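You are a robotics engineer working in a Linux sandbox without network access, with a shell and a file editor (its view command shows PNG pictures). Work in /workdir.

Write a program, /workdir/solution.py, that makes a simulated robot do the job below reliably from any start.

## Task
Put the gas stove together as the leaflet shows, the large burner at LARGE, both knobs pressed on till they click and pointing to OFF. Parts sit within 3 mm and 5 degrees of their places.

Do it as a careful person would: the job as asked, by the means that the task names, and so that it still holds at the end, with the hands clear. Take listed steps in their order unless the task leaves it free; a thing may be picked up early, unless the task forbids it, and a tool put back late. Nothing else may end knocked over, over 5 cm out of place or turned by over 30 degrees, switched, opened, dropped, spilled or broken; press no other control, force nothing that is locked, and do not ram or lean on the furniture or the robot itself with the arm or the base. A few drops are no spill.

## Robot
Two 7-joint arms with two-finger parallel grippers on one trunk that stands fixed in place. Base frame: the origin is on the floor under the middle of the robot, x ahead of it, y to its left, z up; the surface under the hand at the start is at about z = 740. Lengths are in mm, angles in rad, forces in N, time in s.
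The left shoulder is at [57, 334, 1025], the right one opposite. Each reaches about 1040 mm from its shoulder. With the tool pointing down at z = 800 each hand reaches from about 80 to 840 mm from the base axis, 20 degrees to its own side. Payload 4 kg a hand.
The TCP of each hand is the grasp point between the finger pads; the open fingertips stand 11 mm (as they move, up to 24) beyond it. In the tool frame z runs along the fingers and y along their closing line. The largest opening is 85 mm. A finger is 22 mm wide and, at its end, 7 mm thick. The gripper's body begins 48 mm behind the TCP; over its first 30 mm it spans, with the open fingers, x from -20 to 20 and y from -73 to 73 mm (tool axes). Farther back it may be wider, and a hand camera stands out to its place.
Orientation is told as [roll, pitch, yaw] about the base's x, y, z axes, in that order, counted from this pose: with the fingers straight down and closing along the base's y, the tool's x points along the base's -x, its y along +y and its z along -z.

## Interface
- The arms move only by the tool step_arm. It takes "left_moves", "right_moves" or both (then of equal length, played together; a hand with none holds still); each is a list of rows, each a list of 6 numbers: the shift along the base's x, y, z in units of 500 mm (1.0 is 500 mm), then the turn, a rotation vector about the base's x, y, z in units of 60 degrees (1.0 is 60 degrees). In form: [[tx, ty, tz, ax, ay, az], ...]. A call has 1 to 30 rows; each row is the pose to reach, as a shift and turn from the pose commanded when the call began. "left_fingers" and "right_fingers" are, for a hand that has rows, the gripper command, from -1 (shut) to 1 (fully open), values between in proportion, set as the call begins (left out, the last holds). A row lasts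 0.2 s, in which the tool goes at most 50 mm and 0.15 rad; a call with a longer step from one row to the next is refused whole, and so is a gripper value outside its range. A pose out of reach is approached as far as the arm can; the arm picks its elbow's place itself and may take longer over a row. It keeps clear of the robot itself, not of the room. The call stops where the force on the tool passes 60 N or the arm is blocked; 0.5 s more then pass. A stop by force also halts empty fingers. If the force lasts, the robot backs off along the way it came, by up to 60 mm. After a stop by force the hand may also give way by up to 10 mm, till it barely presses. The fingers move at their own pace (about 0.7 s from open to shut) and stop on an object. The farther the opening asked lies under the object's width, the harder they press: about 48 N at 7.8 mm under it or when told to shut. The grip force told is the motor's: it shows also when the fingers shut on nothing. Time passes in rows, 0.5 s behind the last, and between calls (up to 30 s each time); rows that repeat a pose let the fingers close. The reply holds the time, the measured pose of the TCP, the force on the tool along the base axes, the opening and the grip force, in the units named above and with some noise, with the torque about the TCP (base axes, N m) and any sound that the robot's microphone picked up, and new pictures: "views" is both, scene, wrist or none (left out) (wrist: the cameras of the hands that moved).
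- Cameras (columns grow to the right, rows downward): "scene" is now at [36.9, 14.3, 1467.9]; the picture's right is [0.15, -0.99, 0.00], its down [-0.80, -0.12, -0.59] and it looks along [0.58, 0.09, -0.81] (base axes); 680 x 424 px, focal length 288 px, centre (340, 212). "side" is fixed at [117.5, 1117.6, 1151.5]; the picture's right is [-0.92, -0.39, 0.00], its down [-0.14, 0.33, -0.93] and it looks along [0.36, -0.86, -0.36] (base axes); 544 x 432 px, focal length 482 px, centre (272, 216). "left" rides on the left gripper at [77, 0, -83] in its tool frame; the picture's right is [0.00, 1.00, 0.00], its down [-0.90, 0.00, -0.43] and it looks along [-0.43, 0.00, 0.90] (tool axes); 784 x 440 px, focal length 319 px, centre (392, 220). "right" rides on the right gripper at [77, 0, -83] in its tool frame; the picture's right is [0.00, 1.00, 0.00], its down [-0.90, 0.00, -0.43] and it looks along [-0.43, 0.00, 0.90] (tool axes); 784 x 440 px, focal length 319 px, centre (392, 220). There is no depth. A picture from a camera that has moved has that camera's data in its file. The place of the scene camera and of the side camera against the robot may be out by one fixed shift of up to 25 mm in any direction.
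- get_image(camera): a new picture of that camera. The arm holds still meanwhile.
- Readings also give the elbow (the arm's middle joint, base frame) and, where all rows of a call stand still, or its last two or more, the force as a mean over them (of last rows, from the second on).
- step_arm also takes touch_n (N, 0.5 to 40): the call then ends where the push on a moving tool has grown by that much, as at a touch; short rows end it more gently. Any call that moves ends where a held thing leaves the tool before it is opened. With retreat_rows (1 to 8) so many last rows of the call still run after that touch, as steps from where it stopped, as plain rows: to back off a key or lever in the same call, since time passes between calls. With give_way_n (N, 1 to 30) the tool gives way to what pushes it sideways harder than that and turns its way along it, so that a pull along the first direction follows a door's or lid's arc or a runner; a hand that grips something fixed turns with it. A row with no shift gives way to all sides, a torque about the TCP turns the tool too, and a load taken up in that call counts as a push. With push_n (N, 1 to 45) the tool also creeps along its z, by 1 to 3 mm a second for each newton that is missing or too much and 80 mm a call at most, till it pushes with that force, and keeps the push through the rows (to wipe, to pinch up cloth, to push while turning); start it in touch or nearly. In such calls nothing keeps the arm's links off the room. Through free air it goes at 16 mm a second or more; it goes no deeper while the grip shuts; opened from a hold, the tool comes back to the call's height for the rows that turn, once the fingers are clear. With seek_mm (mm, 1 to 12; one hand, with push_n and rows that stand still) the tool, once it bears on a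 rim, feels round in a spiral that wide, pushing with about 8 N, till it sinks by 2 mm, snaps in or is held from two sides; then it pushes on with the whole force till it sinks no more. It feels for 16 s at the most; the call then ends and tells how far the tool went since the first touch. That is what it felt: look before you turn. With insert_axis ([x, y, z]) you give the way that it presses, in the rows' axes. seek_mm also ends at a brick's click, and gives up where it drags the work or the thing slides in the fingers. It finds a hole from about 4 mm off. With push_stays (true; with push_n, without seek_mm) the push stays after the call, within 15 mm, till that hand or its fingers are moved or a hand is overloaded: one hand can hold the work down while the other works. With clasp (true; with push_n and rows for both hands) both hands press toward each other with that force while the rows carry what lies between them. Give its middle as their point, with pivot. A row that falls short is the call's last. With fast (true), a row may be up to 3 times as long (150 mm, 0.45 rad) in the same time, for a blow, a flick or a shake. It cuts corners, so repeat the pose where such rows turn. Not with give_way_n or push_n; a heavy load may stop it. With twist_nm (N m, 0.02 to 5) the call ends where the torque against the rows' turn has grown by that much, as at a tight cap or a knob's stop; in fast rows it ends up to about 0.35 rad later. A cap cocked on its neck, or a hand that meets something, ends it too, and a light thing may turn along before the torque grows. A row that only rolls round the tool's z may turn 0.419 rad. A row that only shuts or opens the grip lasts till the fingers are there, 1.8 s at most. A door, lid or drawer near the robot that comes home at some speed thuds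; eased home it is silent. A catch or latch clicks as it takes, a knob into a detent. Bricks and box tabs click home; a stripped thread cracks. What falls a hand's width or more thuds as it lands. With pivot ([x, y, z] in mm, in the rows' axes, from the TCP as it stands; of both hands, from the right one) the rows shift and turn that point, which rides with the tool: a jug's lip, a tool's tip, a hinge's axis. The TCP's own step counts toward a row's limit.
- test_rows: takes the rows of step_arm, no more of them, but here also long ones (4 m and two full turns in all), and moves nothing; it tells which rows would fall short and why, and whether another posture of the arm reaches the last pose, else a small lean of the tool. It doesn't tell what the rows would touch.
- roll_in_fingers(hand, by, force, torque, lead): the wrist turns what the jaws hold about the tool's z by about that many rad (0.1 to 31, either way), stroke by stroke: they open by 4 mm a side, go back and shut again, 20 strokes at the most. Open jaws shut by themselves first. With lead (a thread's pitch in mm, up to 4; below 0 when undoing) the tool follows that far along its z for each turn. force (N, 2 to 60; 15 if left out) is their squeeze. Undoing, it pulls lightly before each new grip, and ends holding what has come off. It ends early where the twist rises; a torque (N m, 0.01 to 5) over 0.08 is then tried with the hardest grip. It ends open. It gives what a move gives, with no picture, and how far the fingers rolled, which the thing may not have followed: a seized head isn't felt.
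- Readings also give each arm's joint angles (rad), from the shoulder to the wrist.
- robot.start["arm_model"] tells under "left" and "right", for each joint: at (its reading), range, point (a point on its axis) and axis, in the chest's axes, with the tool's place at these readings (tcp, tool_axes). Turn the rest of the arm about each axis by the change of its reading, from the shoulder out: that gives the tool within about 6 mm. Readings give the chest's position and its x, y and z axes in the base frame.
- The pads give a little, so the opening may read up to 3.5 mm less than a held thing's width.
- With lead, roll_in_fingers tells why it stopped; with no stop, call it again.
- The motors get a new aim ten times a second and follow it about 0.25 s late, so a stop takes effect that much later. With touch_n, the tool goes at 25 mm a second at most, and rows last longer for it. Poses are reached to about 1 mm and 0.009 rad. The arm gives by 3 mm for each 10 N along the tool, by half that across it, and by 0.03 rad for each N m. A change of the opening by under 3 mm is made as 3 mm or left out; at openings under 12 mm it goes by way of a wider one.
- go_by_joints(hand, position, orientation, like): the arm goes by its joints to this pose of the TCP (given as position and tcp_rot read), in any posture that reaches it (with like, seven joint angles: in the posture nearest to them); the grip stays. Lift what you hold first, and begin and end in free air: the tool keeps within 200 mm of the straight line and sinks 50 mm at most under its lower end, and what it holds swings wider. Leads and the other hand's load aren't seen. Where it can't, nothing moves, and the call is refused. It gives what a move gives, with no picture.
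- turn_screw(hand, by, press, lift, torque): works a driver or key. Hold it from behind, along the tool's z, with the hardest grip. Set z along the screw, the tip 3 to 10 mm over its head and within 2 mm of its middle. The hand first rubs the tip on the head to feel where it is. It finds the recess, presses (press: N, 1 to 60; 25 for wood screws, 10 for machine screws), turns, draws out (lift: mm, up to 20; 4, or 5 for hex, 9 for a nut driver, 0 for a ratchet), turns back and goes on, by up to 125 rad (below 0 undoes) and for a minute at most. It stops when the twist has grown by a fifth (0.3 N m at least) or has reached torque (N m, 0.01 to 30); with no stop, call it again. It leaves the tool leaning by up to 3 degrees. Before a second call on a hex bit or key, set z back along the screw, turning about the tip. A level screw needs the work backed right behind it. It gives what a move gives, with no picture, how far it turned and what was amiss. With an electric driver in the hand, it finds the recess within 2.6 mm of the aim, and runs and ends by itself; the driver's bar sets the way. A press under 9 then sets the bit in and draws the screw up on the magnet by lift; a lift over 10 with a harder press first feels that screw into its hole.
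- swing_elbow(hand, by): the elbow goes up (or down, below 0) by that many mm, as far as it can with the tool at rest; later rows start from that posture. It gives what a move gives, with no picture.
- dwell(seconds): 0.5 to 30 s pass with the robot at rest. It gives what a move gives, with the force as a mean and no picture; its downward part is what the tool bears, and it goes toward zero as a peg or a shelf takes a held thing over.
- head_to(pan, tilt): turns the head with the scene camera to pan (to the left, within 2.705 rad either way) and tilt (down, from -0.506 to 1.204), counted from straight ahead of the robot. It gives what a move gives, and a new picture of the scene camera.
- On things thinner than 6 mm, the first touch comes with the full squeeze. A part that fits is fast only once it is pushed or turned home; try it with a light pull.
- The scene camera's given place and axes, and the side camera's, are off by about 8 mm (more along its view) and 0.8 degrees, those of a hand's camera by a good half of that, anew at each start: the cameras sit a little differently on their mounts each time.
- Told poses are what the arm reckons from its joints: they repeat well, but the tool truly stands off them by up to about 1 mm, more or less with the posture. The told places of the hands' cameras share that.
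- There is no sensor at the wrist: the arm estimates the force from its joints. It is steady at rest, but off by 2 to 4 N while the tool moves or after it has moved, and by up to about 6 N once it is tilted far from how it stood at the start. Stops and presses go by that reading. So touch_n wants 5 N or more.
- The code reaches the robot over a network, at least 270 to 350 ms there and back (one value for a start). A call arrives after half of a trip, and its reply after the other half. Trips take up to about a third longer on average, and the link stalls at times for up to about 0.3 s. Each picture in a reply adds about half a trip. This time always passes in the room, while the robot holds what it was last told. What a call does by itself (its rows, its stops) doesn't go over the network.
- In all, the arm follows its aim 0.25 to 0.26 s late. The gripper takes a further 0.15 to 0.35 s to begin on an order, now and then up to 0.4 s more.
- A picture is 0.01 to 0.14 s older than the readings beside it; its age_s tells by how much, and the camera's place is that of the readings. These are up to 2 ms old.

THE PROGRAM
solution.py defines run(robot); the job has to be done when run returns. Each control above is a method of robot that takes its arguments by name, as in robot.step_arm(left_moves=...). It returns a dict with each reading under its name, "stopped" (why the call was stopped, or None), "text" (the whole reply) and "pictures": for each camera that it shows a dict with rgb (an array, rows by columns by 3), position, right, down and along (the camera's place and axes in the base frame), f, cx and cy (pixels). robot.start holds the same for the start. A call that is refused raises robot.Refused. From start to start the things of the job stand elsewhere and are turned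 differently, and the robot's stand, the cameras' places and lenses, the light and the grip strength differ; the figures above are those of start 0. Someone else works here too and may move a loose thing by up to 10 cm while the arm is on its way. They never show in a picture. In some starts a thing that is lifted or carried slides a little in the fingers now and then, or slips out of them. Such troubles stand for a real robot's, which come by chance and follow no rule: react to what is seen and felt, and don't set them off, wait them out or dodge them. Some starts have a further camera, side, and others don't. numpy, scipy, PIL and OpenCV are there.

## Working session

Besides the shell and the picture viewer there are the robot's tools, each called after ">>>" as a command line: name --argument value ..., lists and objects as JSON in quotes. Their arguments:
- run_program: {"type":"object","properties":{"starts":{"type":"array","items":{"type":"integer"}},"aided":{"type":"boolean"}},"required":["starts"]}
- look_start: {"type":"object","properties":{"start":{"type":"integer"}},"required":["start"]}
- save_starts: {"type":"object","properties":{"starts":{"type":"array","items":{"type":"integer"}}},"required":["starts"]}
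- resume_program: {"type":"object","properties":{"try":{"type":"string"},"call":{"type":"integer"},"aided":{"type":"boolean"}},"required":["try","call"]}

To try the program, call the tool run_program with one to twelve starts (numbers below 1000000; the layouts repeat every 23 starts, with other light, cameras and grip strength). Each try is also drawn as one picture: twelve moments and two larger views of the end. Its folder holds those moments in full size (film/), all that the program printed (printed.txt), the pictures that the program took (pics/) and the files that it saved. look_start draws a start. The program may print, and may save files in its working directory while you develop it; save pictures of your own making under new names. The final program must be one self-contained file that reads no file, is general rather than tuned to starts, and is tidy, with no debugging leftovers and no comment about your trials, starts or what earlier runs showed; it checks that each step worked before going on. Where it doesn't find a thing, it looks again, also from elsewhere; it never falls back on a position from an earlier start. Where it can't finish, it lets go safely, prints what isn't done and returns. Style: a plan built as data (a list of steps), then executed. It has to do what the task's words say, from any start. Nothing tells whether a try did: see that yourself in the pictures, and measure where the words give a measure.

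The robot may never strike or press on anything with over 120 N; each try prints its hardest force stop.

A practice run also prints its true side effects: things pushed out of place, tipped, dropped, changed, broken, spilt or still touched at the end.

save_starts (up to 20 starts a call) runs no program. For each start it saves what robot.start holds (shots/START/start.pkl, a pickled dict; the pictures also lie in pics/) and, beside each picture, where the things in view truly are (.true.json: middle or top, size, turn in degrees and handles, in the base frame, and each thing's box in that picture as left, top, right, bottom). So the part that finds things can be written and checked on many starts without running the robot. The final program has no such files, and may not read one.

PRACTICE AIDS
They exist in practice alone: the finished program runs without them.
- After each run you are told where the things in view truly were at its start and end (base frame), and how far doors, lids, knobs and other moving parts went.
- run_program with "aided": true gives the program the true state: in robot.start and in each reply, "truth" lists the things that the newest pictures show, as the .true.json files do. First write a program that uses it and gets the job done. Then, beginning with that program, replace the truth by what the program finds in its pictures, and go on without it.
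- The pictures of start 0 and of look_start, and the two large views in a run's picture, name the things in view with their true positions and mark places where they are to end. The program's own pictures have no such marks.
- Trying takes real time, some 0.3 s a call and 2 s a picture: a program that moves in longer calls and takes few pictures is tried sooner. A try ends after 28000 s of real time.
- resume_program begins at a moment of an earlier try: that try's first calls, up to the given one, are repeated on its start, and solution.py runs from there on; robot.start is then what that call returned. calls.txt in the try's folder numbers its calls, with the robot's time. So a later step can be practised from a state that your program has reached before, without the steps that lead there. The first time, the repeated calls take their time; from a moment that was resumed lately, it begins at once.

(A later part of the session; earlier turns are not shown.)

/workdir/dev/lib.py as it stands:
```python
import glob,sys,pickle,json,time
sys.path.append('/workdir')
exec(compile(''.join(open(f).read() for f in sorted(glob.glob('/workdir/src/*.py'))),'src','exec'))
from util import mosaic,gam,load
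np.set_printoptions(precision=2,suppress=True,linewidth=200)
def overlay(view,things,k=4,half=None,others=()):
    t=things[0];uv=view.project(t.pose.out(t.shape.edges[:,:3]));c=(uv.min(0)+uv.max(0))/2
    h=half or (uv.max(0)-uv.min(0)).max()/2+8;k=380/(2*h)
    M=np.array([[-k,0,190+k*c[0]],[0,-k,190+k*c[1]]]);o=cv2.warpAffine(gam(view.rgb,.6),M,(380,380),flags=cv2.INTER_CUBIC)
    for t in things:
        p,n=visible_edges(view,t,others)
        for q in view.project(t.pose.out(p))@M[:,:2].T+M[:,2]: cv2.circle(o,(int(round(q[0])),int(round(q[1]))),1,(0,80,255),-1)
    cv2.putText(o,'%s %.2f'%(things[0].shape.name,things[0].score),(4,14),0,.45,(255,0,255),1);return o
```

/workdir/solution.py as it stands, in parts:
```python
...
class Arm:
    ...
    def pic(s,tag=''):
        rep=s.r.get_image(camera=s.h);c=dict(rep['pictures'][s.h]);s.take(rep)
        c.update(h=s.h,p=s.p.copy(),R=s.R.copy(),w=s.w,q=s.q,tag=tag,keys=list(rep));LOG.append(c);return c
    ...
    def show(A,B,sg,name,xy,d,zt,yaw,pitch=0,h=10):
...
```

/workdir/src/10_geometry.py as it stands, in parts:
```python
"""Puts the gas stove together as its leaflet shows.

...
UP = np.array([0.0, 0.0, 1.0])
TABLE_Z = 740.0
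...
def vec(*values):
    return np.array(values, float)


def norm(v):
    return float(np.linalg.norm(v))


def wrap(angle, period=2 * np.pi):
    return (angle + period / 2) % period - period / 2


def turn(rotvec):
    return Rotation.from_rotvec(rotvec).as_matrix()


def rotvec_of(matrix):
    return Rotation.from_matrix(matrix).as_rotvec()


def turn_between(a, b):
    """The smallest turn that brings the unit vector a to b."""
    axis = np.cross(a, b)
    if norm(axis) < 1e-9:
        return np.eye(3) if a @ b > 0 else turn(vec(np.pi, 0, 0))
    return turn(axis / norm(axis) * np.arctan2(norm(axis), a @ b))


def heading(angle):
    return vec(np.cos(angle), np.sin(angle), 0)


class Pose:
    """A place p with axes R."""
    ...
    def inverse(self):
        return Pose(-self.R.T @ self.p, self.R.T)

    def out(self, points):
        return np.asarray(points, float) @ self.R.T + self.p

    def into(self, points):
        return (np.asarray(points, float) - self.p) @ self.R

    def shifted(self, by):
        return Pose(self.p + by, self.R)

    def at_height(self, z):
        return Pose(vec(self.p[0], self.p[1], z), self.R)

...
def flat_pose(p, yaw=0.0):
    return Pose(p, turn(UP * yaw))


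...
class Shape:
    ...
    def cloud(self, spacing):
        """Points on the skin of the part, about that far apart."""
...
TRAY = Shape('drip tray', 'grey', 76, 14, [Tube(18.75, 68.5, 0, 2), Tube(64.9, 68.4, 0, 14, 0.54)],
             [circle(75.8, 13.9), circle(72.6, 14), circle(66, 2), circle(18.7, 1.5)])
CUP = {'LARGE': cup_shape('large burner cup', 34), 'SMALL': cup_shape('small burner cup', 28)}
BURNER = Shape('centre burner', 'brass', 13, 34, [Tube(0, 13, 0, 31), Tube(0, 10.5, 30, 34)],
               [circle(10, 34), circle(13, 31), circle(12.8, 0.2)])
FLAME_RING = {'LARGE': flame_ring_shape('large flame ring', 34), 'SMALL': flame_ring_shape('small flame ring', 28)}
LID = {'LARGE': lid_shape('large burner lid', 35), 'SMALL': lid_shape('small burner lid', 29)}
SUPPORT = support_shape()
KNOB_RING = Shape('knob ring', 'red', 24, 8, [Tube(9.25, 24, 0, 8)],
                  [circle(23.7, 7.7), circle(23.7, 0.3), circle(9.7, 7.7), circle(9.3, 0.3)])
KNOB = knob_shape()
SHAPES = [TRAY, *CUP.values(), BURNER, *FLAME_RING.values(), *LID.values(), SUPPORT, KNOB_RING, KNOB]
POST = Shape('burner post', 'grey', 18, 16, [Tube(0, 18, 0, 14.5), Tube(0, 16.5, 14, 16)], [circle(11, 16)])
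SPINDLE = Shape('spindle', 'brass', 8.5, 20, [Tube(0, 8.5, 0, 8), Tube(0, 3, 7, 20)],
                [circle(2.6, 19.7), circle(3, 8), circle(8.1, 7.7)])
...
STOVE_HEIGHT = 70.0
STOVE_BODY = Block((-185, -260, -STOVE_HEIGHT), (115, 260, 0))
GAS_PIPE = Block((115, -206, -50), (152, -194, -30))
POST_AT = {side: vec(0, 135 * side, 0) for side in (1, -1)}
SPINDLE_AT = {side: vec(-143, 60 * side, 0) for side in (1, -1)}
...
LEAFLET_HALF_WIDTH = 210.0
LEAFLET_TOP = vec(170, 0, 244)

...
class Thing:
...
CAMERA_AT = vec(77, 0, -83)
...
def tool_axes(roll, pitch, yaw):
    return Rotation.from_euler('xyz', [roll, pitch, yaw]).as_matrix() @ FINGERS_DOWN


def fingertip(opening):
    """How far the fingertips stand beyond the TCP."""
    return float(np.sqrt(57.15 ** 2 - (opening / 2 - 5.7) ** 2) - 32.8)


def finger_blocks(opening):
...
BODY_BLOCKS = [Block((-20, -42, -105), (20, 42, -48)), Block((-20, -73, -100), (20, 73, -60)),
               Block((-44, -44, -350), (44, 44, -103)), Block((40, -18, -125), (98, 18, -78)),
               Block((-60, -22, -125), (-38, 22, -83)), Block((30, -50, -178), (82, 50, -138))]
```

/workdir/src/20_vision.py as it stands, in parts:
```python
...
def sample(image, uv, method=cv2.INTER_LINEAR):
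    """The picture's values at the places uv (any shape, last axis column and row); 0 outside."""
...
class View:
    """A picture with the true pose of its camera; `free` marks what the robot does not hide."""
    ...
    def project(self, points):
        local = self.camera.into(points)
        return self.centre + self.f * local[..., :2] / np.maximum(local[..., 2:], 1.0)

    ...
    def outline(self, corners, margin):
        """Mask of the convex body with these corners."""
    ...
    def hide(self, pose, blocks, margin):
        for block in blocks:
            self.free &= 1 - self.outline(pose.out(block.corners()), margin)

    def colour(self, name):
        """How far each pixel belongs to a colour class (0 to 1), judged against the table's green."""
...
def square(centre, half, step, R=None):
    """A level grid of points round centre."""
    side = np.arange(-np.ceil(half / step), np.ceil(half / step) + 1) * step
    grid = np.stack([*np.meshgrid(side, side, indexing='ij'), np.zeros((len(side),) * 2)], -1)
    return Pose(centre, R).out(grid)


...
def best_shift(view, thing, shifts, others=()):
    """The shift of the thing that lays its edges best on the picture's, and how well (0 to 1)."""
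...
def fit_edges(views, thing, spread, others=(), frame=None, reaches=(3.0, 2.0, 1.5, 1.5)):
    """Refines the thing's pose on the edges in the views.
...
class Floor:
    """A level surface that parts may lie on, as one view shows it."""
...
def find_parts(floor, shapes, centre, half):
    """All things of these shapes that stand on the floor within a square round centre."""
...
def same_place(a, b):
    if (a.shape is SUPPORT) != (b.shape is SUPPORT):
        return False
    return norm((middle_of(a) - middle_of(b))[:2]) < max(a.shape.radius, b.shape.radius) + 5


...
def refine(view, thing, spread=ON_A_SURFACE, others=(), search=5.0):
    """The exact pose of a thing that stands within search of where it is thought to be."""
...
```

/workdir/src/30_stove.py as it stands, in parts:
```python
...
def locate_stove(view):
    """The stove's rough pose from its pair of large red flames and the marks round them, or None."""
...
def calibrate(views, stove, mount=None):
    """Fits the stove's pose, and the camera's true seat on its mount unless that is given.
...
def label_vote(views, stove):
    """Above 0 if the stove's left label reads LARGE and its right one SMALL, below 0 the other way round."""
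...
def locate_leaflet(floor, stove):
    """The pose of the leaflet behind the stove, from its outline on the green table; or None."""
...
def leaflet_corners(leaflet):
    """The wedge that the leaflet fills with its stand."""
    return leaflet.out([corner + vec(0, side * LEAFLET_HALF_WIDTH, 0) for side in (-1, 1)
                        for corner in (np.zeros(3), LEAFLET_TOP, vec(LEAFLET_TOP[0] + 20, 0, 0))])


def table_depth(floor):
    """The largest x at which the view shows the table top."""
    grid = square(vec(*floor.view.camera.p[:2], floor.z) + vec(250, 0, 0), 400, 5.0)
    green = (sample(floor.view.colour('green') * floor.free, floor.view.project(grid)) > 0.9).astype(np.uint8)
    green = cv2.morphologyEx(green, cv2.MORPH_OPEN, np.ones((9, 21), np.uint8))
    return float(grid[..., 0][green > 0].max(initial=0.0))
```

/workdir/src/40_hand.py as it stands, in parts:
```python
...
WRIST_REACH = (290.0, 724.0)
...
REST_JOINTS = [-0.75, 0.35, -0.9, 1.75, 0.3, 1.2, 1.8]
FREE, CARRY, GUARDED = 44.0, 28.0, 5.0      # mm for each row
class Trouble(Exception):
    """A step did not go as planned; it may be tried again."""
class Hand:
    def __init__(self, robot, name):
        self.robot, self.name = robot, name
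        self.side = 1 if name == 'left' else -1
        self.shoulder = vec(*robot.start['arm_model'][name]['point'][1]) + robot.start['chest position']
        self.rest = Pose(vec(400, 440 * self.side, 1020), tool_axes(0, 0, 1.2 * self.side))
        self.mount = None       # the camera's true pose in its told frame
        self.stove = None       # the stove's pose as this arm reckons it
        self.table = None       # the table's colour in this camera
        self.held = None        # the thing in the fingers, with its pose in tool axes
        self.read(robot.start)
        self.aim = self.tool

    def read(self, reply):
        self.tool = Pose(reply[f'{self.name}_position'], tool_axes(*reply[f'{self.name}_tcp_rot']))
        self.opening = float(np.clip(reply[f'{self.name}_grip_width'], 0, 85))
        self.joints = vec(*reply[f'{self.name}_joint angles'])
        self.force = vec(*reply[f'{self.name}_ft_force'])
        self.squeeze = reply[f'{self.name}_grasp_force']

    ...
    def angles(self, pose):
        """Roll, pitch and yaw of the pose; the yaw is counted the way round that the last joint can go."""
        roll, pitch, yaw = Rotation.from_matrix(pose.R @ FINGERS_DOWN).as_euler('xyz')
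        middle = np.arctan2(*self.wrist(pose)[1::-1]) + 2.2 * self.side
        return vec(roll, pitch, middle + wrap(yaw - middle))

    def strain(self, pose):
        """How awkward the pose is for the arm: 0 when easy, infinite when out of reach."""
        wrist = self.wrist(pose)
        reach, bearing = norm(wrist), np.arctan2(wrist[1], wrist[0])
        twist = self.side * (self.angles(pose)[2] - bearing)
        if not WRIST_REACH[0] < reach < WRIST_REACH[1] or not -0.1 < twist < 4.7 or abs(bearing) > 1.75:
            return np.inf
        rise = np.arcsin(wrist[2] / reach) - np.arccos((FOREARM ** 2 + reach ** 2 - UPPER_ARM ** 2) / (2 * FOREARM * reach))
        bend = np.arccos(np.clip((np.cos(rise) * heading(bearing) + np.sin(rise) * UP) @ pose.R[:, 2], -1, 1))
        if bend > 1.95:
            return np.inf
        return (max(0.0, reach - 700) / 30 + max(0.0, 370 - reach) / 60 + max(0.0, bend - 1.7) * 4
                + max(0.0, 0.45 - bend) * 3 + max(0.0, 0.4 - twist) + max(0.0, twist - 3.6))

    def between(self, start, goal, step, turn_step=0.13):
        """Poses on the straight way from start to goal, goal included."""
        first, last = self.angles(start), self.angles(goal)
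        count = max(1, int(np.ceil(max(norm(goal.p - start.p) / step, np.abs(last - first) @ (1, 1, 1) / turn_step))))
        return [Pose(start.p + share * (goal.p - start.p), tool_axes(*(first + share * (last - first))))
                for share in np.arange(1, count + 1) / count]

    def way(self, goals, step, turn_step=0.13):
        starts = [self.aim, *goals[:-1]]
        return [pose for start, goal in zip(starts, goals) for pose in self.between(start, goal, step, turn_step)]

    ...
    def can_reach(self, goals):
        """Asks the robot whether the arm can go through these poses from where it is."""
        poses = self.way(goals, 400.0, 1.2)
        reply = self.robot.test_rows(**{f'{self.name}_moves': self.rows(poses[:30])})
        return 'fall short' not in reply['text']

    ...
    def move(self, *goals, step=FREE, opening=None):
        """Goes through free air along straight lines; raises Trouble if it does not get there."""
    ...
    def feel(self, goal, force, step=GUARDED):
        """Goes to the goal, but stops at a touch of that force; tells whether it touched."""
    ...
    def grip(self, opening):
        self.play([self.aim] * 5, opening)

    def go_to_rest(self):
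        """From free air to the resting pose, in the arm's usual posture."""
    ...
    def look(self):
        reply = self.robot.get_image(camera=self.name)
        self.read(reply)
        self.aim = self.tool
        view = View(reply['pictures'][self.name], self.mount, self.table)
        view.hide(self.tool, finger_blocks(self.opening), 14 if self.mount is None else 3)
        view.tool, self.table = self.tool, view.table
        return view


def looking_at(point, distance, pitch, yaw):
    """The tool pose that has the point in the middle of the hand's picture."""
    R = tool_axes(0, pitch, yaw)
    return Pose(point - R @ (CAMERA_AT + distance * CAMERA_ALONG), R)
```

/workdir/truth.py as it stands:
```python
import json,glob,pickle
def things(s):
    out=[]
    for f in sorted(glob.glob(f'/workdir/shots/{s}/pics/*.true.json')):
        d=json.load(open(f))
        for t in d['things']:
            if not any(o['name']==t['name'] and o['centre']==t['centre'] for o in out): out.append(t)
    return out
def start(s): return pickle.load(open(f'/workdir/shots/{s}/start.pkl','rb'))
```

```bash
cd /workdir/src; sed -i 's/LEAFLET_TOP = vec(170, 0, 244)/LEAFLET_TOP = vec(150, 0, 263)/' 10_geometry.py; sed -i 's/vec(400, 440 \* self.side, 1020)/vec(400, 490 * self.side, 1020)/' 40_hand.py
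cat > 50_plan.py <<'E'


# ---------------------------------------------------------------------------------------------
# The plan
# ---------------------------------------------------------------------------------------------

@dataclass(frozen=True)
class Step:
    shape: Shape
    label: str          # the burner that the part belongs to
    places: tuple       # where on the stove: at the burner post or at the spindle
    seat: float         # height of the seated part's underside over the stove top
    over: float         # height of the highest thing that it has to pass on its way down
    guides: tuple       # what it has to fit round or into
    press: bool = False

    def __str__(self):
        return f'the {self.shape.name} at {self.label}'


STAGES = [
    lambda size: Step(TRAY, size, 'post', 0, 16, (POST,)),
    lambda size: Step(CUP[size], size, 'post', 2, 16, (POST,)),
    lambda size: Step(BURNER, size, 'post', 21, 37, (CUP[size],)),
    lambda size: Step(FLAME_RING[size], size, 'post', 21, 55, (CUP[size],)),
    lambda size: Step(LID[size], size, 'post', 29, 55, (FLAME_RING[size], BURNER)),
    lambda size: Step(SUPPORT, size, 'post', 0, 55, (TRAY,)),
    lambda size: Step(KNOB_RING, size, 'spindle', 0, 20, (SPINDLE,)),
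    lambda size: Step(KNOB, size, 'spindle', 8, 20, (SPINDLE,), press=True),
]
PLAN = [stage(size) for stage in STAGES for size in ('LARGE', 'SMALL')]


# ---------------------------------------------------------------------------------------------
# Grasps
# ---------------------------------------------------------------------------------------------

@dataclass
class Grasp:
    tool: Pose          # in the part's frame
    width: float
    opening: float      # on the way in
    cost: float


TIP_HEIGHT = {**{cup: 8.0 for cup in CUP.values()}, **{ring: 4.5 for ring in FLAME_RING.values()},
              **{lid: 5.5 for lid in LID.values()}, BURNER: 15.0, KNOB_RING: 2.0, KNOB: 4.0}
TRAY_WALL_LEAN = 0.495
PITCHES = np.arange(-4, 5) * 0.135
YAWS = np.arange(24) * np.pi / 12


def pinch(tips, axes, width, opening, cost):
    return Grasp(Pose(tips - axes[:, 2] * fingertip(width), axes), width, opening, cost)


def grasps_of(shape):
    """The ways to hold an upright part so that it can be set into its seat."""
    if shape is TRAY:
        return [pinch(vec(0, 69.8 * side, 6.6), tool_axes(-TRAY_WALL_LEAN * side, 0, 0), 3.5, 9.0, 0)
                for side in (1, -1)]
    if shape is SUPPORT:
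        return [pinch(52 * heading(np.pi / 4) + UP * 48, tool_axes(0, pitch, np.pi / 4 + yaw), 5.0, 28.0,
                      cost + 12 * pitch ** 2)
                for yaw, cost in ((np.pi, 0), (0, 1.5)) for pitch in (0, -0.27, 0.27)]
    width = 38.0 if shape is KNOB else 2 * shape.radius
    return [pinch(UP * max(TIP_HEIGHT[shape], 1.6 + 8.5 * abs(np.sin(pitch))), tool_axes(0, pitch, yaw),
                  width, min(85.0, width + 20), 14 * pitch ** 2)
            for pitch in PITCHES for yaw in (YAWS if shape is KNOB else [0])]


def look_alikes(shape, pose):
    """The poses that put the part just where this one does."""
    turns = np.arange(0, 2 * np.pi - 1e-6, shape.period) if shape.period else YAWS
    return [Pose(pose.p, pose.R @ turn(UP * angle)) for angle in turns]


def backed_off(tool, distance):
    return tool.shifted(-distance * tool.R[:, 2])


# ---------------------------------------------------------------------------------------------
# Keeping clear of things
# ---------------------------------------------------------------------------------------------

def patch(corner, first, second, spacing):
    """Points over the parallelogram with that corner and these two sides."""
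    a, b = (np.linspace(0, 1, int(norm(side) / spacing) + 2) for side in (first, second))
    return (corner + a[:, None, None] * first + b[:, None] * second).reshape(-1, 3)


def walls_of(block, spacing):
    low, (x, y, z) = vec(*block.low), np.diag(vec(*block.high) - vec(*block.low))
    return np.vstack([patch(corner, side, z, spacing) for corner, side in ((low, x), (low + y, x), (low, y), (low + x, y))])


def leaflet_cloud(leaflet):
    foot, top, back, far_foot = leaflet_corners(leaflet)[:4]
    across = far_foot - foot
    side = np.vstack([patch(foot + share * (top - foot), (1 - share) * (back - foot), 0 * UP, 10)
                      for share in np.linspace(0, 1, 28)])
    return np.vstack([patch(foot, top - foot, across, 12), side, side + across])


class Obstacles:
    def __init__(self, points, stove, wall):
        self.points, self.stove, self.wall = points, stove, wall

    def clearance(self, tool, opening, held=None, enough=25.0):
        """The least distance of the gripper, and of what it holds, from the things round it."""
        near = self.points[np.abs(self.points - (tool.p - 100 * tool.R[:, 2])).max(1) < 280]
        local = tool.into(near)
        local = local[(np.abs(local[:, :2]).max(1) < 100 + enough) & (local[:, 2] < 25 + enough)]
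        least = min(block.distance(local).min(initial=enough) for block in finger_blocks(opening) + BODY_BLOCKS)
        corners = tool.out(BODY_CORNERS)
        least = min(least, STOVE_BODY.distance(self.stove.into(corners)).min(), corners[:, 2].min() - TABLE_Z,
                    self.wall - corners[:, 0].max())
        if held is not None:
            local = (tool @ held.pose).into(near)
            beyond = np.stack([np.hypot(local[:, 0], local[:, 1]) - held.shape.radius,
                               np.maximum(-local[:, 2], local[:, 2] - held.shape.height)], 1)
            least = min(least, np.linalg.norm(np.maximum(beyond, 0), axis=1).min(initial=enough))
        return float(least)

    def cost(self, hand, poses, opening, least=2.5):
        """How bad these poses are for the hand; infinite if it can't take one of them."""
        total = max(hand.strain(pose) for pose in poses)
        gap = np.inf
        for pose in poses:
            if total == np.inf or gap < least:
                return np.inf
            gap = min(gap, self.clearance(pose, opening))
        return np.inf if gap < least else total + (max(0.0, 18 - gap) / 6) ** 2

    def route(self, hand, start, goal, opening, held=None):
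        """Poses to go through from start to goal, by the lowest way that is clear and within reach."""
        margin = min(10.0, *(self.clearance(pose, opening, held) - 1.5 for pose in (start, goal)))
        front = self.stove.p[0] - 30
        options = []
        for rise in (0, 35, 80, 140):
            height = max(start.p[2], goal.p[2]) + rise
            first, last = start.at_height(height), goal.at_height(height)
            drawn_in = [pose.shifted(vec(front - pose.p[0], 0, 0)) for pose in (first, last)]
            for middle in ([], drawn_in[:1], drawn_in[1:], drawn_in):
                options += [[first, *middle, last, goal], [*middle, last, goal], [first, *middle, goal]]
        best, widest = None, -np.inf
        for goals in [[goal]] + options:
            poses = [pose for a, b in zip([start, *goals], goals) for pose in hand.between(a, b, 14.0, 0.15)]
            if all(hand.strain(pose, slack=1.0) < np.inf for pose in poses[2:-1:2]):
                gap = np.inf
                for pose in poses:
                    gap = min(gap, self.clearance(pose, opening, held))
                    if gap <= widest:
                        break
                if gap > widest:
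                    best, widest = goals, gap
                if gap >= margin:
                    break
        if best is None or widest < min(margin, 3.0):
            raise Trouble(f'no clear way for the {hand.name} hand')
        return [pose for before, pose in zip([start, *best], best)
                if norm(pose.p - before.p) > 0.5 or norm(pose.R - before.R) > 1e-3] or [goal]


BODY_CORNERS = np.vstack([block.corners() for block in BODY_BLOCKS])
E
python3 - <<'E'
s=open('40_hand.py').read()
s=s.replace('''    def strain(self, pose):
        """How awkward the pose is for the arm: 0 when easy, infinite when out of reach."""''','''    def strain(self, pose, slack=0.0):
        """How awkward the pose is for the arm: 0 when easy, infinite when out of reach."""''')
s=s.replace('''        if not WRIST_REACH[0] < reach < WRIST_REACH[1] or not -0.1 < twist < 4.7 or abs(bearing) > 1.75:
            return np.inf''','''        if not (WRIST_REACH[0] - 15 * slack < reach < WRIST_REACH[1] + 4 * slack
                and -0.1 - 0.2 * slack < twist < 4.7 + 0.3 * slack and abs(bearing) < 1.75):
            return np.inf''')
s=s.replace("if bend > 1.95:","if bend > 1.95 + 0.05 * slack:")
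open('40_hand.py','w').write(s)
E
cat > 60_job.py <<'E'


# ---------------------------------------------------------------------------------------------
# The job
# ---------------------------------------------------------------------------------------------

STAND_OFF = 60.0        # from a grasp back to where the hand looks at the part
HOVER = 9.0             # of a carried part over what it has to pass
GOOD_FIT = 0.42
ATTEMPTS = 6


class Unfinished(Exception):
    """The job can't go on."""


@dataclass
class Transfer:
    """How a hand takes a part and where its tool will be once the part is set down."""
    hand: Hand
    grasp: Grasp
    pick: Pose
    place: Pose
    cost: float


class Job:
    def __init__(self, robot):
        self.robot = robot
        self.hands = [Hand(robot, 'left'), Hand(robot, 'right')]
        self.stove = None       # rough pose; each hand has its own exact one
        self.leaflet = None
        self.wall = np.inf
        self.sides = {}         # label: 1 for the stove's left, -1 for its right
        self.loose = []         # parts that lie about
        self.fitted = {}        # step: its part, in the stove's frame

    # ----- what stands where

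    def stove_for(self, hand):
        return hand.stove or self.stove

    def seat(self, step):
        """The part's place, in the stove's frame."""
        places = POST_AT if step.places == 'post' else SPINDLE_AT
        return Pose(places[self.sides[step.label]] + UP * step.seat)

    def on_stove(self, hand):
        fixed = ([Thing(POST, Pose(p)) for p in POST_AT.values()]
                 + [Thing(SPINDLE, Pose(p)) for p in SPINDLE_AT.values()])
        return [Thing(t.shape, self.stove_for(hand) @ t.pose) for t in fixed + list(self.fitted.values())]

    def stack(self, hand, step):
        """What is already at the step's place."""
        axis = self.stove_for(hand).out(self.seat(step).p)
        return [thing for thing in self.on_stove(hand) if norm((thing.pose.p - axis)[:2]) < 20]

    def obstacles(self, hand, without=None, away_from=None):
        stove = self.stove_for(hand)
        things = [thing for thing in self.loose if thing is not without]
        things += [thing for thing in self.on_stove(hand)
                   if away_from is None or norm((thing.pose.p - away_from)[:2]) > 20]
        clouds = [thing.pose.out(thing.shape.cloud(5.0)) for thing in things]
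        clouds += [stove.out(walls_of(STOVE_BODY, 7.0)), stove.out(walls_of(GAS_PIPE, 6.0))]
        if self.leaflet is not None:
            clouds.append(leaflet_cloud(self.leaflet))
        return Obstacles(np.vstack(clouds), stove, self.wall)

    def table_in(self, hand, view):
        stove = self.stove_for(hand)
        hidden = view.outline(stove.out(STOVE_BODY.corners()), 3) | view.outline(stove.out(GAS_PIPE.corners()), 3)
        if self.leaflet is not None:
            hidden |= view.outline(leaflet_corners(self.leaflet), 3)
        return Floor(view, stove.p[2] - STOVE_HEIGHT, 'green', view.free & (1 - hidden))

    def travel(self, hand, goal, opening=None, step=FREE):
        widest = max(hand.opening, opening or 0)
        goals = self.obstacles(hand).route(hand, hand.aim, goal, widest, hand.held)
        log('travel', hand.name, [g.p.round() for g in goals], hand.angles(goal))  #DEV
        hand.move(*goals, step=step, opening=opening)

    def rest(self, hand):
        if norm(hand.tool.p - hand.rest.p) < 5:
            return
        try:
            self.travel(hand, hand.rest)
        except Trouble:
            self.travel(hand, backed_off(hand.aim, 60))
        log('rest', hand.name, hand.joints)  #DEV
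        if np.abs(hand.joints - REST_JOINTS).max() > 0.45 or norm(hand.tool.p - hand.rest.p) > 5:
            hand.go_to_rest()
            log('rested', hand.name, hand.joints)  #DEV

    def use(self, hand):
        """Gets the other hand out of the way."""
        for other in self.hands:
            if other is not hand:
                self.rest(other)

    # ----- getting to know the place

    def prepare(self):
        for hand in self.hands:
            hand.go_to_rest()
            log('rested', hand.name, hand.joints)  #DEV
        self.find_stove()
        vote = sum(self.calibrate_hand(hand) for hand in self.hands)
        log('vote', vote)  #DEV
        if abs(vote) < 0.05:
            raise Unfinished('the labels LARGE and SMALL could not be read')
        self.sides = {'LARGE': int(np.sign(vote)), 'SMALL': -int(np.sign(vote))}
        self.find_leaflet()
        for hand in self.hands:
            self.survey(hand)

    def find_stove(self):
        for x, y, z in ((400, 110, 1060), (330, 300, 1100), (500, 20, 1100)):
            for hand in self.hands:
                hand.move(Pose(vec(x, y * hand.side, z), tool_axes(0, 0.1, 0.1 * hand.side)))
                self.stove = locate_stove(hand.look())
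                if self.stove is not None:
                    log('stove', self.stove.p, self.stove.yaw)  #DEV
                    return
                hand.move(hand.rest)
        raise Unfinished('the stove was not found')

    def calibrate_hand(self, hand):
        """Looks at the stove's marks from all round; returns what the labels read."""
        self.use(hand)
        views = []
        for x, y, distance, pitch, twist in (
                (-75, 85, 290, 0.2, 0.3), (-65, 95, 200, -0.25, 0.4), (-65, 110, 190, 0.0, 1.6),
                (-70, 100, 250, 0.35, 1.9), (-60, 95, 210, 0.0, 3.1), (-90, 60, 290, 0.1, 2.6),
                (-70, 100, 250, 0.0, 1.0), (-70, 80, 230, 0.2, 2.2), (-80, 100, 260, 0.0, 0.5)):
            point = self.stove.out(vec(x, y * hand.side, 0))
            pose = looking_at(point, distance, pitch, np.arctan2(*(point - hand.shoulder)[1::-1]) + twist * hand.side)
            if hand.strain(pose) == np.inf:
                continue
            self.travel(hand, pose)
            views.append(hand.look())
            if len(views) >= 6:
                mount, stove, error = calibrate(views, self.stove)
                log('calib', hand.name, mount.p, np.degrees(rotvec_of(mount.R)), stove.p, np.degrees(stove.yaw), error)  #DEV
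                if error < 0.45:
                    hand.mount, hand.stove, self.stove = mount, stove, stove
                    return label_vote(views, stove)
        raise Unfinished(f"the {hand.name} hand's camera could not be calibrated")

    def view_of(self, hand, point, distance, lowest=0.0):
        """Takes a picture of the point from as nearly above as the hand can; None if it can't."""
        obstacles, options = self.obstacles(hand), []
        for short in (0, 60, 120, 200):
            target = point - short * heading(np.arctan2(*(point - hand.shoulder)[1::-1]))
            for pitch in (0.3, 0.1, -0.1, -0.3):
                for twist in (0.35, 0.9, 1.6):
                    yaw = np.arctan2(*(target - hand.shoulder)[1::-1]) + twist * hand.side
                    pose = looking_at(target, distance, pitch, yaw)
                    pose = pose.at_height(max(pose.p[2], lowest))
                    options.append((hand.strain(pose) + short / 40 + (0.3 - pitch) * 2 + 0.3 * twist, pose))
        for cost, pose in sorted(options, key=lambda option: option[0])[:12]:
            if cost < np.inf and obstacles.clearance(pose, 85.0) > 20:
                self.use(hand)
                self.travel(hand, pose, opening=85.0)
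                return hand.look()
        return None

    def find_leaflet(self):
        for x, y in ((130, 40), (170, 120), (100, -60)):
            for hand in sorted(self.hands, key=lambda h: -h.side * self.stove.p[1]):
                view = self.view_of(hand, self.stove.out(vec(x, y * hand.side, -STOVE_HEIGHT)), 400, lowest=1040)
                self.leaflet = view and locate_leaflet(self.table_in(hand, view), self.stove)
                if self.leaflet is not None:
                    log('leaflet', self.leaflet.p, np.degrees(self.leaflet.yaw))  #DEV
                    return
        raise Unfinished('the leaflet was not found')

    def survey(self, hand, places=((-100, 470), (130, 480), (310, 380))):
        """Looks over the hand's side of the table."""
        depths = []
        for x, y in places:
            point = self.stove.p + vec(x, y * hand.side, -STOVE_HEIGHT)
            view = self.view_of(hand, point, 340)
            if view is not None:
                self.take_in(hand, view, point, 420)
                depths.append(table_depth(self.table_in(hand, view)))
        if max(depths, default=0) > self.stove.p[0] + 300:
            self.wall = min(self.wall, max(depths))
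        log('wall', self.wall, depths)  #DEV

    def take_in(self, hand, view, centre, half):
        """Brings the list of loose parts up to date with what the view shows round centre."""
        floor = self.table_in(hand, view)
        found = []
        for rough in find_parts(floor, SHAPES, centre, half):
            exact = refine(view, rough)
            log('  seen', rough.shape.name, exact.pose.p, round(np.degrees(exact.pose.yaw)), '%.2f %.2f' % (rough.score, exact.score))  #DEV
            if exact.score > 0.3 and rough.score + exact.score > 1.15:
                found.append(Thing(rough.shape, exact.pose, rough.score + exact.score))
        green = view.colour('green') * floor.free
        for thing in list(self.loose):
            gone = sample(green, view.project(thing.pose.out(thing.shape.cloud(5.0)))).mean() > 0.6
            rival = next((new for new in found if same_place(new, thing)), None)
            if gone or (rival and (rival.shape is thing.shape or rival.score > thing.score)):
                self.loose.remove(thing)
            elif rival:
                found.remove(rival)
        self.loose += found

    def find(self, step):
        """The loose part for this step; looks again, also from elsewhere, if none is known."""
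        seat = self.stove.out(self.seat(step).p)
        searches = [(hand, places) for places in (((-140, 400), (60, 560), (280, 520)), ((-150, 600), (150, 330), (330, 280)))
                    for hand in self.hands]
        while True:
            known = [thing for thing in self.loose if thing.shape is step.shape]
            wanted = sum(other.shape is step.shape and other not in self.fitted for other in PLAN)
            if known and (len(known) >= wanted or not searches):
                known = sorted(known, key=lambda thing: -thing.score)[:wanted]
                return max(known, key=lambda thing: (thing.pose.p - self.stove.p)[1] * np.sign(seat[1] - self.stove.p[1]))
            if not searches:
                raise Unfinished(f'no {step.shape.name} was found')
            self.survey(*searches.pop(0))

    # ----- taking a part

    def aiming_pose(self, hand, step, seated):
        """From where the hand's camera sees both the part in the fingers and its place."""
        hover = seated.shifted(UP * (step.over - step.seat + HOVER))
        if step.shape in (TRAY, SUPPORT):
            return hover
        hover = hover.shifted(UP * 12)
        target = self.stove_for(hand).out(self.seat(step).at_height(step.over - 10).p)
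        eye, ray = hover.out(CAMERA_AT), hover.R @ vec(-0.12, 0, 1)
        return hover.shifted(target - (eye + ray * (target[2] - eye[2]) / ray[2]))

    def place_options(self, hand, step, grip, opening, obstacles):
        """Tool poses that seat a part held as grip (the tool in the part's frame), with their costs."""
        options = []
        for seat in look_alikes(step.shape, self.stove_for(hand) @ self.seat(step)):
            tool = seat @ grip
            poses = [tool, self.aiming_pose(hand, step, tool), backed_off(tool, STAND_OFF)]
            options.append((obstacles.cost(hand, poses, opening), tool))
        return [option for option in options if option[0] < np.inf]

    def transfers(self, part, step):
        """Ways to take the part to its seat, the best first."""
        seat, found = self.stove.out(self.seat(step).p), []
        for hand in self.hands:
            if norm((part.pose.p - hand.shoulder)[:2]) > 920:
                continue
            round_part, round_seat = self.obstacles(hand, without=part), self.obstacles(hand, part, seat)
            for grasp in sorted(grasps_of(step.shape), key=lambda g: g.cost):
                if len(found) > 20 and grasp.cost > min(t.cost for t in found) + 1.5:
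                    break
                picks = []
                for pose in look_alikes(step.shape, part.pose):
                    tool = pose @ grasp.tool
                    poses = [tool, backed_off(tool, 25), backed_off(tool, STAND_OFF), tool.shifted(UP * 90)]
                    picks.append((round_part.cost(hand, poses, grasp.opening), tool))
                picks = [pick for pick in picks if pick[0] < np.inf]
                places = self.place_options(hand, step, grasp.tool, grasp.opening, round_seat) if picks else []
                for pick_cost, pick in picks if places else []:
                    yaw = hand.angles(pick)[2]
                    cost, place = min(((cost + 0.2 * abs(hand.angles(tool)[2] - yaw), tool) for cost, tool in places),
                                      key=lambda option: option[0])
                    cost += grasp.cost + pick_cost + 0.1 * abs(yaw - hand.angles(hand.aim)[2])
                    found.append(Transfer(hand, grasp, pick, place, cost))
        return sorted(found, key=lambda transfer: transfer.cost)

    def choose_transfer(self, part, step):
        """The best transfer that the robot says it can do."""
        transfers = self.transfers(part, step)
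        for transfer in transfers[:6] + transfers[6::4][:14]:
            hand, pick = transfer.hand, transfer.pick
            self.use(hand)
            before, lifted = backed_off(pick, STAND_OFF), pick.shifted(UP * 20)
            held = Thing(step.shape, transfer.grasp.tool.inverse())
            try:
                there = self.obstacles(hand).route(hand, hand.aim, before, transfer.grasp.opening)
                back = self.obstacles(hand, part).route(hand, lifted, self.aiming_pose(hand, step, transfer.place),
                                                        transfer.grasp.width, held)
            except Trouble:
                log('  no route')  #DEV
                continue
            if hand.can_reach([*there, pick, lifted, *back, transfer.place]):
                log('transfer', hand.name, 'cost %.1f' % transfer.cost, pick.p, hand.angles(pick), '->', hand.angles(transfer.place))  #DEV
                return transfer
            log('  cannot reach', hand.angles(pick), hand.angles(transfer.place))  #DEV
        raise Trouble(f'no hand can take the {step.shape.name} to its place')

    def take(self, step):
        """Finds the step's part and lifts it."""
        for _ in range(4):
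            part = self.find(step)
            transfer = self.choose_transfer(part, step)
            hand, grasp = transfer.hand, transfer.grasp
            self.travel(hand, backed_off(transfer.pick, STAND_OFF), opening=max(grasp.opening, 30.0))
            view = hand.look()
            seen = refine(view, part)
            log('before grasp', seen.pose.p - part.pose.p, np.degrees(wrap(seen.pose.yaw - part.pose.yaw)), seen.score, pic=(view, seen))  #DEV
            if seen.score > GOOD_FIT and abs(wrap(seen.pose.yaw - part.pose.yaw)) < 0.25:
                break
            self.loose.remove(part)
            self.take_in(hand, view, part.pose.p, 200)
            view = self.view_of(hand, part.pose.p, 300)
            if view is not None:
                self.take_in(hand, view, part.pose.p, 300)
        else:
            raise Trouble(f'the {step.shape.name} is not where it was seen')
        pick = (seen.pose @ part.pose.inverse()) @ transfer.pick
        part.pose = seen.pose
        hand.move(backed_off(pick, step.shape.height + 6 if step.shape is not SUPPORT else 30), step=20.0, opening=grasp.opening)
        if hand.feel(pick, 10.0) and (hand.tool.p - pick.p)[2] > 2.0:
            hand.move(backed_off(hand.aim, STAND_OFF), step=20.0)
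            raise Trouble(f'the fingers met something on their way to the {step.shape.name}')
        hand.grip(0.0)
        log('grip', hand.opening, hand.squeeze, hand.tool.p - pick.p, hand.force)  #DEV
        if not -3.5 < hand.opening - grasp.width < 3.0 or hand.opening < 1.0:
            hand.grip(max(grasp.opening, 13.0))
            hand.move(backed_off(hand.aim, STAND_OFF), step=20.0)
            raise Trouble(f'the fingers did not close on the {step.shape.name}')
        self.loose.remove(part)
        hand.held, hand.grasp = Thing(step.shape, grasp.tool.inverse()), grasp
        hand.move(pick.shifted(UP * 20), step=10.0)
        return transfer

    # ----- setting it in

    def see_held(self, hand, view):
        """Measures how the part lies in the fingers now."""
        held, tool = hand.held, view.tool
        expected = Thing(held.shape, tool @ held.pose)
        large = held.shape in (TRAY, SUPPORT)
        loose = (3, 3, 3, 0.06, 0.1, 0.06) if large else (3, 1.5, 3, 0.01, 0.15, 0.2 if held.shape is KNOB else 0.01)
        firm = (3, 1.5, 1.5, 0.002, 0.002, 0.1 if held.shape is KNOB else 0.002)
        pivot, fits = tool.out(UP * (fingertip(hand.opening) - 6)), []

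        def fit(angle, reach, spread):
            R = turn(tool.R[:, 1] * angle)
            thing = Thing(held.shape, Pose(pivot + R @ (expected.pose.p - pivot), R @ expected.pose.R))
            shifts = square(np.zeros(3), reach, 0.6, tool.R[:, [0, 2, 1]]).reshape(-1, 3)
            shifts = np.vstack([shifts + tool.R[:, 1] * y for y in (-1.4, -0.7, 0, 0.7, 1.4)])
            thing.pose = thing.pose.shifted(best_shift(view, thing, shifts)[0])
            frame = np.eye(3) if spread is firm else tool.R
            return fit_edges([view], thing, (2, 2, *spread[2:]) if spread is firm else spread, frame=frame)

        level, free = fit(0, 2.5, firm), fit(0, 2.5, loose)
        swung = norm(rotvec_of(free.pose.R @ expected.pose.R.T)[:2])
        best = free if large or (swung > 0.035 and free.score > level.score + 0.03) else level
        log('held', 'level', tool.into(level.pose.p) - held.pose.p, '%.2f' % level.score, 'free', tool.into(free.pose.p) - held.pose.p, np.degrees(rotvec_of(free.pose.R @ expected.pose.R.T) @ tool.R), '%.2f' % free.score, pic=(view, best))  #DEV
        if best.score < 0.6:
            wide = max((fit(angle, 10, loose) for angle in np.arange(-4, 5) * 0.09), key=lambda thing: thing.score)
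            log('held wide', tool.into(wide.pose.p) - held.pose.p, np.degrees(rotvec_of(wide.pose.R @ expected.pose.R.T) @ tool.R), '%.2f' % wide.score, pic=(view, wide))  #DEV
            best = wide if wide.score > best.score + 0.08 else best
        if best.score < 0.3:
            raise Trouble(f'the {held.shape.name} does not show in the fingers')
        hand.held = Thing(held.shape, tool.inverse() @ best.pose)
        return best

    def see_seat(self, hand, step, view, held):
        """Where the part has to go, from what it fits round; as calibrated, where that does not show."""
        seat, stack = hand.stove @ self.seat(step), self.stack(hand, step)
        middles = []
        for guide in (thing for thing in stack if thing.shape in step.guides):
            others = [thing for thing in stack if thing is not guide] + [held]
            seen = refine(view, guide, (1.0, 1.0, 0.05, 0.001, 0.001, 0.001), others, search=1.5)
            log('guide', guide.shape.name, seen.pose.p - guide.pose.p, seen.pose.p - seat.p, '%.2f' % seen.score, pic=(view, seen, others))  #DEV
            middles.append((seen if seen.score > GOOD_FIT else guide).pose.p)
        return Pose(vec(*np.mean(middles, axis=0)[:2], seat.p[2]), seat.R)

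    def line_up(self, hand, step):
        """Looks at the held part and its place; gives the tool pose that seats it."""
        view = hand.look()
        held = self.see_held(hand, view)
        seat = self.see_seat(hand, step, view, held)
        R = turn_between(held.pose.R[:, 2], UP)
        if step.shape.period:
            R = turn(UP * wrap(seat.yaw - Pose(seat.p, R @ held.pose.R).yaw, step.shape.period)) @ R
        return Pose(seat.p, R @ held.pose.R) @ hand.held.pose.inverse()

    def set_in(self, hand, step, place):
        self.travel(hand, self.aiming_pose(hand, step, place), step=CARRY)
        for attempt in range(4):
            for _ in range(3):
                place = self.line_up(hand, step)
                if norm(rotvec_of(place.R @ hand.tool.R.T)) < 0.04:
                    break
                hand.move(self.aiming_pose(hand, step, place), step=15.0)
            hover = place.shifted(UP * (step.over - step.seat + HOVER))
            hand.move(hover, step=15.0)
            hand.feel(place.shifted(-2.0 * UP), 9.0, step=3.0)
            gap = (hand.tool.p - place.p)[2]
            log('down', hand.tool.p - place.p, hand.force, hand.opening)  #DEV
            if step.press and gap < step.over - step.seat - 2.5:
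                for force in (25.0, 40.0):  #DEV
                    hand.feel(place.shifted(-14.0 * UP), force, step=1.0)  #DEV
                    log('pressed', hand.tool.p - place.p, hand.force, hand.opening)  #DEV
                return
            if gap < (3.5 if step.shape in LID.values() else 2.2):
                return
            hand.move(hover, self.aiming_pose(hand, step, place), step=15.0)
        raise Trouble(f'{step} does not go into its seat')

    def let_go(self, hand):
        hand.grip(max(hand.grasp.opening - 4, 13.0))
        hand.held = None
        hand.move(backed_off(hand.aim, STAND_OFF), step=15.0)

    def check(self, hand, step):
        view, seat = hand.look(), hand.stove @ self.seat(step)
        seen = refine(view, Thing(step.shape, seat), (2, 2, 2, 0.04, 0.04, 0.1), self.stack(hand, step), search=2.5)
        firm = refine(view, Thing(step.shape, seat), ON_A_SURFACE, self.stack(hand, step), search=2.5)
        log('check', seen.pose.p - seat.p, np.degrees(rotvec_of(seen.pose.R @ seat.R.T)), '%.2f' % seen.score, 'firm', firm.pose.p - seat.p, '%.2f' % firm.score, pic=(view, firm, self.stack(hand, step)))  #DEV
        self.fitted[step] = Thing(step.shape, hand.stove.inverse() @ firm.pose)

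    def do(self, step):
        for _ in range(ATTEMPTS):
            try:
                log('=====', step)  #DEV
                transfer = self.take(step)
                self.set_in(transfer.hand, step, transfer.place)
                self.let_go(transfer.hand)
                self.check(transfer.hand, step)
                return
            except Trouble as trouble:
                print(f'Fitting {step}: {trouble}.')
                if any(hand.held for hand in self.hands):  #DEV
                    raise Unfinished('dev stop')  #DEV
        raise Unfinished(f'{step} failed {ATTEMPTS} times')


def run(robot):
    robot = Spy(robot)  #DEV
    job = Job(robot)
    try:
        job.prepare()
        for step in PLAN:
            job.do(step)
        for hand in job.hands:
            job.rest(hand)
    except (Unfinished, Trouble, robot.Refused) as reason:
        print(f'Stopped: {reason}.')
    finally:  #DEV
        dump()  #DEV
    left_over = [str(step) for step in PLAN if step not in job.fitted]
    print('Not done: ' + ', '.join(left_over) + '.' if left_over else 'The stove is put together.')
E
cat > ../dev/spy.py <<'E'


# ---- development aids
import pickle, sys, time
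np.set_printoptions(precision=2, suppress=True, linewidth=200)
_LINES, _PICS, _STATE = [], [], {'calls': 0, 'clock': 0.0, 'pics': 0}


def log(*items, pic=None):
    text = ' '.join('%.2f' % i if isinstance(i, float) else str(i) for i in items).replace('array', '')
    _LINES.append('[%d %.0fs] %s' % (_STATE['calls'], _STATE['clock'], text))
    if pic is not None:
        view, thing = pic[:2]
        pack = lambda t: (t.shape.name, t.pose.p, t.pose.R, t.score)
        _PICS.append(dict(tag=items[0], call=view.call, cam=(view.camera.p, view.camera.R), tool=(view.tool.p, view.tool.R),
                          opening=view.opening, thing=pack(thing), others=[pack(t) for t in (pic[2] if len(pic) > 2 else [])]))


def dump():
    open('log.txt', 'w').write('\n'.join(_LINES) + '\n')
    pickle.dump((_PICS, _VIEWS), open('log.pkl', 'wb'))


_VIEWS = {}
_look = Hand.look


def _spied_look(self):
    view = _look(self)
    view.call, view.opening = _STATE['calls'], self.opening
    _VIEWS[view.call] = dict(hand=self.name, told=(view.told.p, view.told.R), cam=(view.camera.p, view.camera.R),
                             tool=(view.tool.p, view.tool.R), opening=self.opening, table=view.table,
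                             stove=self.stove and (self.stove.p, self.stove.R))
    return view


Hand.look = _spied_look


class Spy:
    def __init__(self, robot):
        self._robot, self.start, self.Refused = robot, robot.start, robot.Refused

    def __getattr__(self, name):
        method = getattr(self._robot, name)

        def call(**kw):
            _STATE['calls'] += 1
            try:
                reply = method(**kw)
            except self.Refused as e:
                log('REFUSED', name, e)
                raise
            _STATE['clock'] = reply.get('clock', _STATE['clock'])
            odd = [l for l in reply['text'].split('\n') if not l.startswith(('left_', 'right_', 'chest', 'head', 'clock', 'left joints', 'right joints'))]
            if odd and name != 'get_image' and not (name == 'test_rows' and 'fall short' not in reply['text']):
                log('   >', name, ' | '.join(odd).replace("the force on the tool changed by as much as was asked; the commanded pose now lies on the row's line, as far along as the tool got", 'touch')[:260])
            return reply
        return call
E
cat > ../build.sh <<'E'
#!/bin/bash
cd /workdir
if [ "$1" = final ]; then cat src/*.py | grep -v '#DEV$' > solution.py; else cat src/*.py dev/spy.py > solution.py; fi
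python3 -c "import ast;ast.parse(open('solution.py').read())" && wc -l solution.py
E
chmod +x ../build.sh; ../build.sh; cd ../dev; cat > t_stove.py <<'E'
from lib import *
from truth import things,start
for s in range(23):
    S=start(s);T=things(s);st=[t for t in T if t['name']=='gas stove'][0]
    yaw=np.radians(st['yaw']+90);stove=flat_pose(vec(*st['centre'][:2],810)+heading(yaw)*17.5,yaw);o=[]
    for h in ('left','right'):
        v=View(S['pictures'][h]);v.hide(Pose(S[h+'_position'],tool_axes(*S[h+'_tcp_rot'])),finger_blocks(85),14)
        f=locate_stove(v)
        if f is None: o.append('-');continue
        _,f,e=calibrate([v],f,Pose(np.zeros(3)))
        fl=Floor(v,740,'green',v.free&(1-v.outline(f.out(STOVE_BODY.corners()),5)));lf=locate_leaflet(fl,f)
        o.append('%s e%.1f v%.2f lf %s'%((f.p-stove.p).round(),e,label_vote([v],f),lf and ((lf.p-stove.p)[:2].round(),round(np.degrees(lf.yaw)))))
    print(s,' || '.join(o).replace('array',''))
E
python3 t_stove.py
```

```text
1579 solution.py
0 [ 1.  2. -5.] e0.1 v1.10 lf (([192.,  21.]), 1) || -
1 - || -
2 [2. 2. 2.] e0.2 v0.00 lf (([216., -14.]), -1) || [-7.  4.  1.] e0.1 v0.57 lf (([205.,  -9.]), 0)
3 [-1. -0.  0.] e0.1 v1.11 lf (([215., -52.]), -8) || -
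4 [ 5. -4.  3.] e0.1 v1.17 lf (([215., -14.]), -2) || -
5 [-1. -1.  6.] e0.1 v1.08 lf (([203.,  42.]), -2) || -
6 - || -
7 [3. 3. 2.] e0.1 v1.06 lf (([243.,  86.]), -8) || -
8 - || -
9 [-1. -2.  8.] e0.1 v1.15 lf (([231., -21.]), 9) || -
10 [-4.  0.  1.] e0.1 v1.11 lf (([224.,  -7.]), -6) || -
11 [-1.  3.  6.] e0.1 v1.05 lf (([237., -95.]), -3) || -
12 [ 1. -1.  4.] e0.1 v1.11 lf (([205., -69.]), -3) || [-0. -1.  1.] e0.1 v0.51 lf None
13 [ 3. -2.  6.] e0.1 v1.07 lf (([221.,   5.]), -2) || -
14 [ 1. -4. -0.] e0.1 v1.11 lf (([251.,  62.]), -1) || -
15 [ -1.   1. -11.] e0.1 v1.06 lf (([205., -11.]), -10) || [ 1. -0. -4.] e0.1 v0.53 lf None
16 [3. 3. 2.] e0.2 v0.62 lf (([213.,  70.]), -10) || [-2. -1. -4.] e0.1 v0.56 lf (([206.,  63.]), -9)
17 - || -
18 [-1.  0.  9.] e0.1 v0.65 lf (([239., -74.]), -2) || -
19 [ 2. -4.  2.] e0.1 v1.13 lf (([290., -18.]), 2) || [ 2. -1.  1.] e0.2 v0.48 lf (([286., -17.]), 2)
20 [-4.  5. -7.] e0.2 v1.13 lf (([224., -72.]), 2) || [ 0.  1. -2.] e0.1 v0.54 lf (([242., -76.]), 2)
21 [ 4. -2.  4.] e0.1 v1.07 lf (([200.,  21.]), -1) || [ 4.  2. -3.] e0.2 v0.58 lf (([192.,  18.]), -1)
22 [ 1.  2. -2.] e0.1 v0.63 lf (([204.,  22.]), 1) || [ 1.  6. -3.] e0.2 v0.56 lf (([204.,  18.]), 1)
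```

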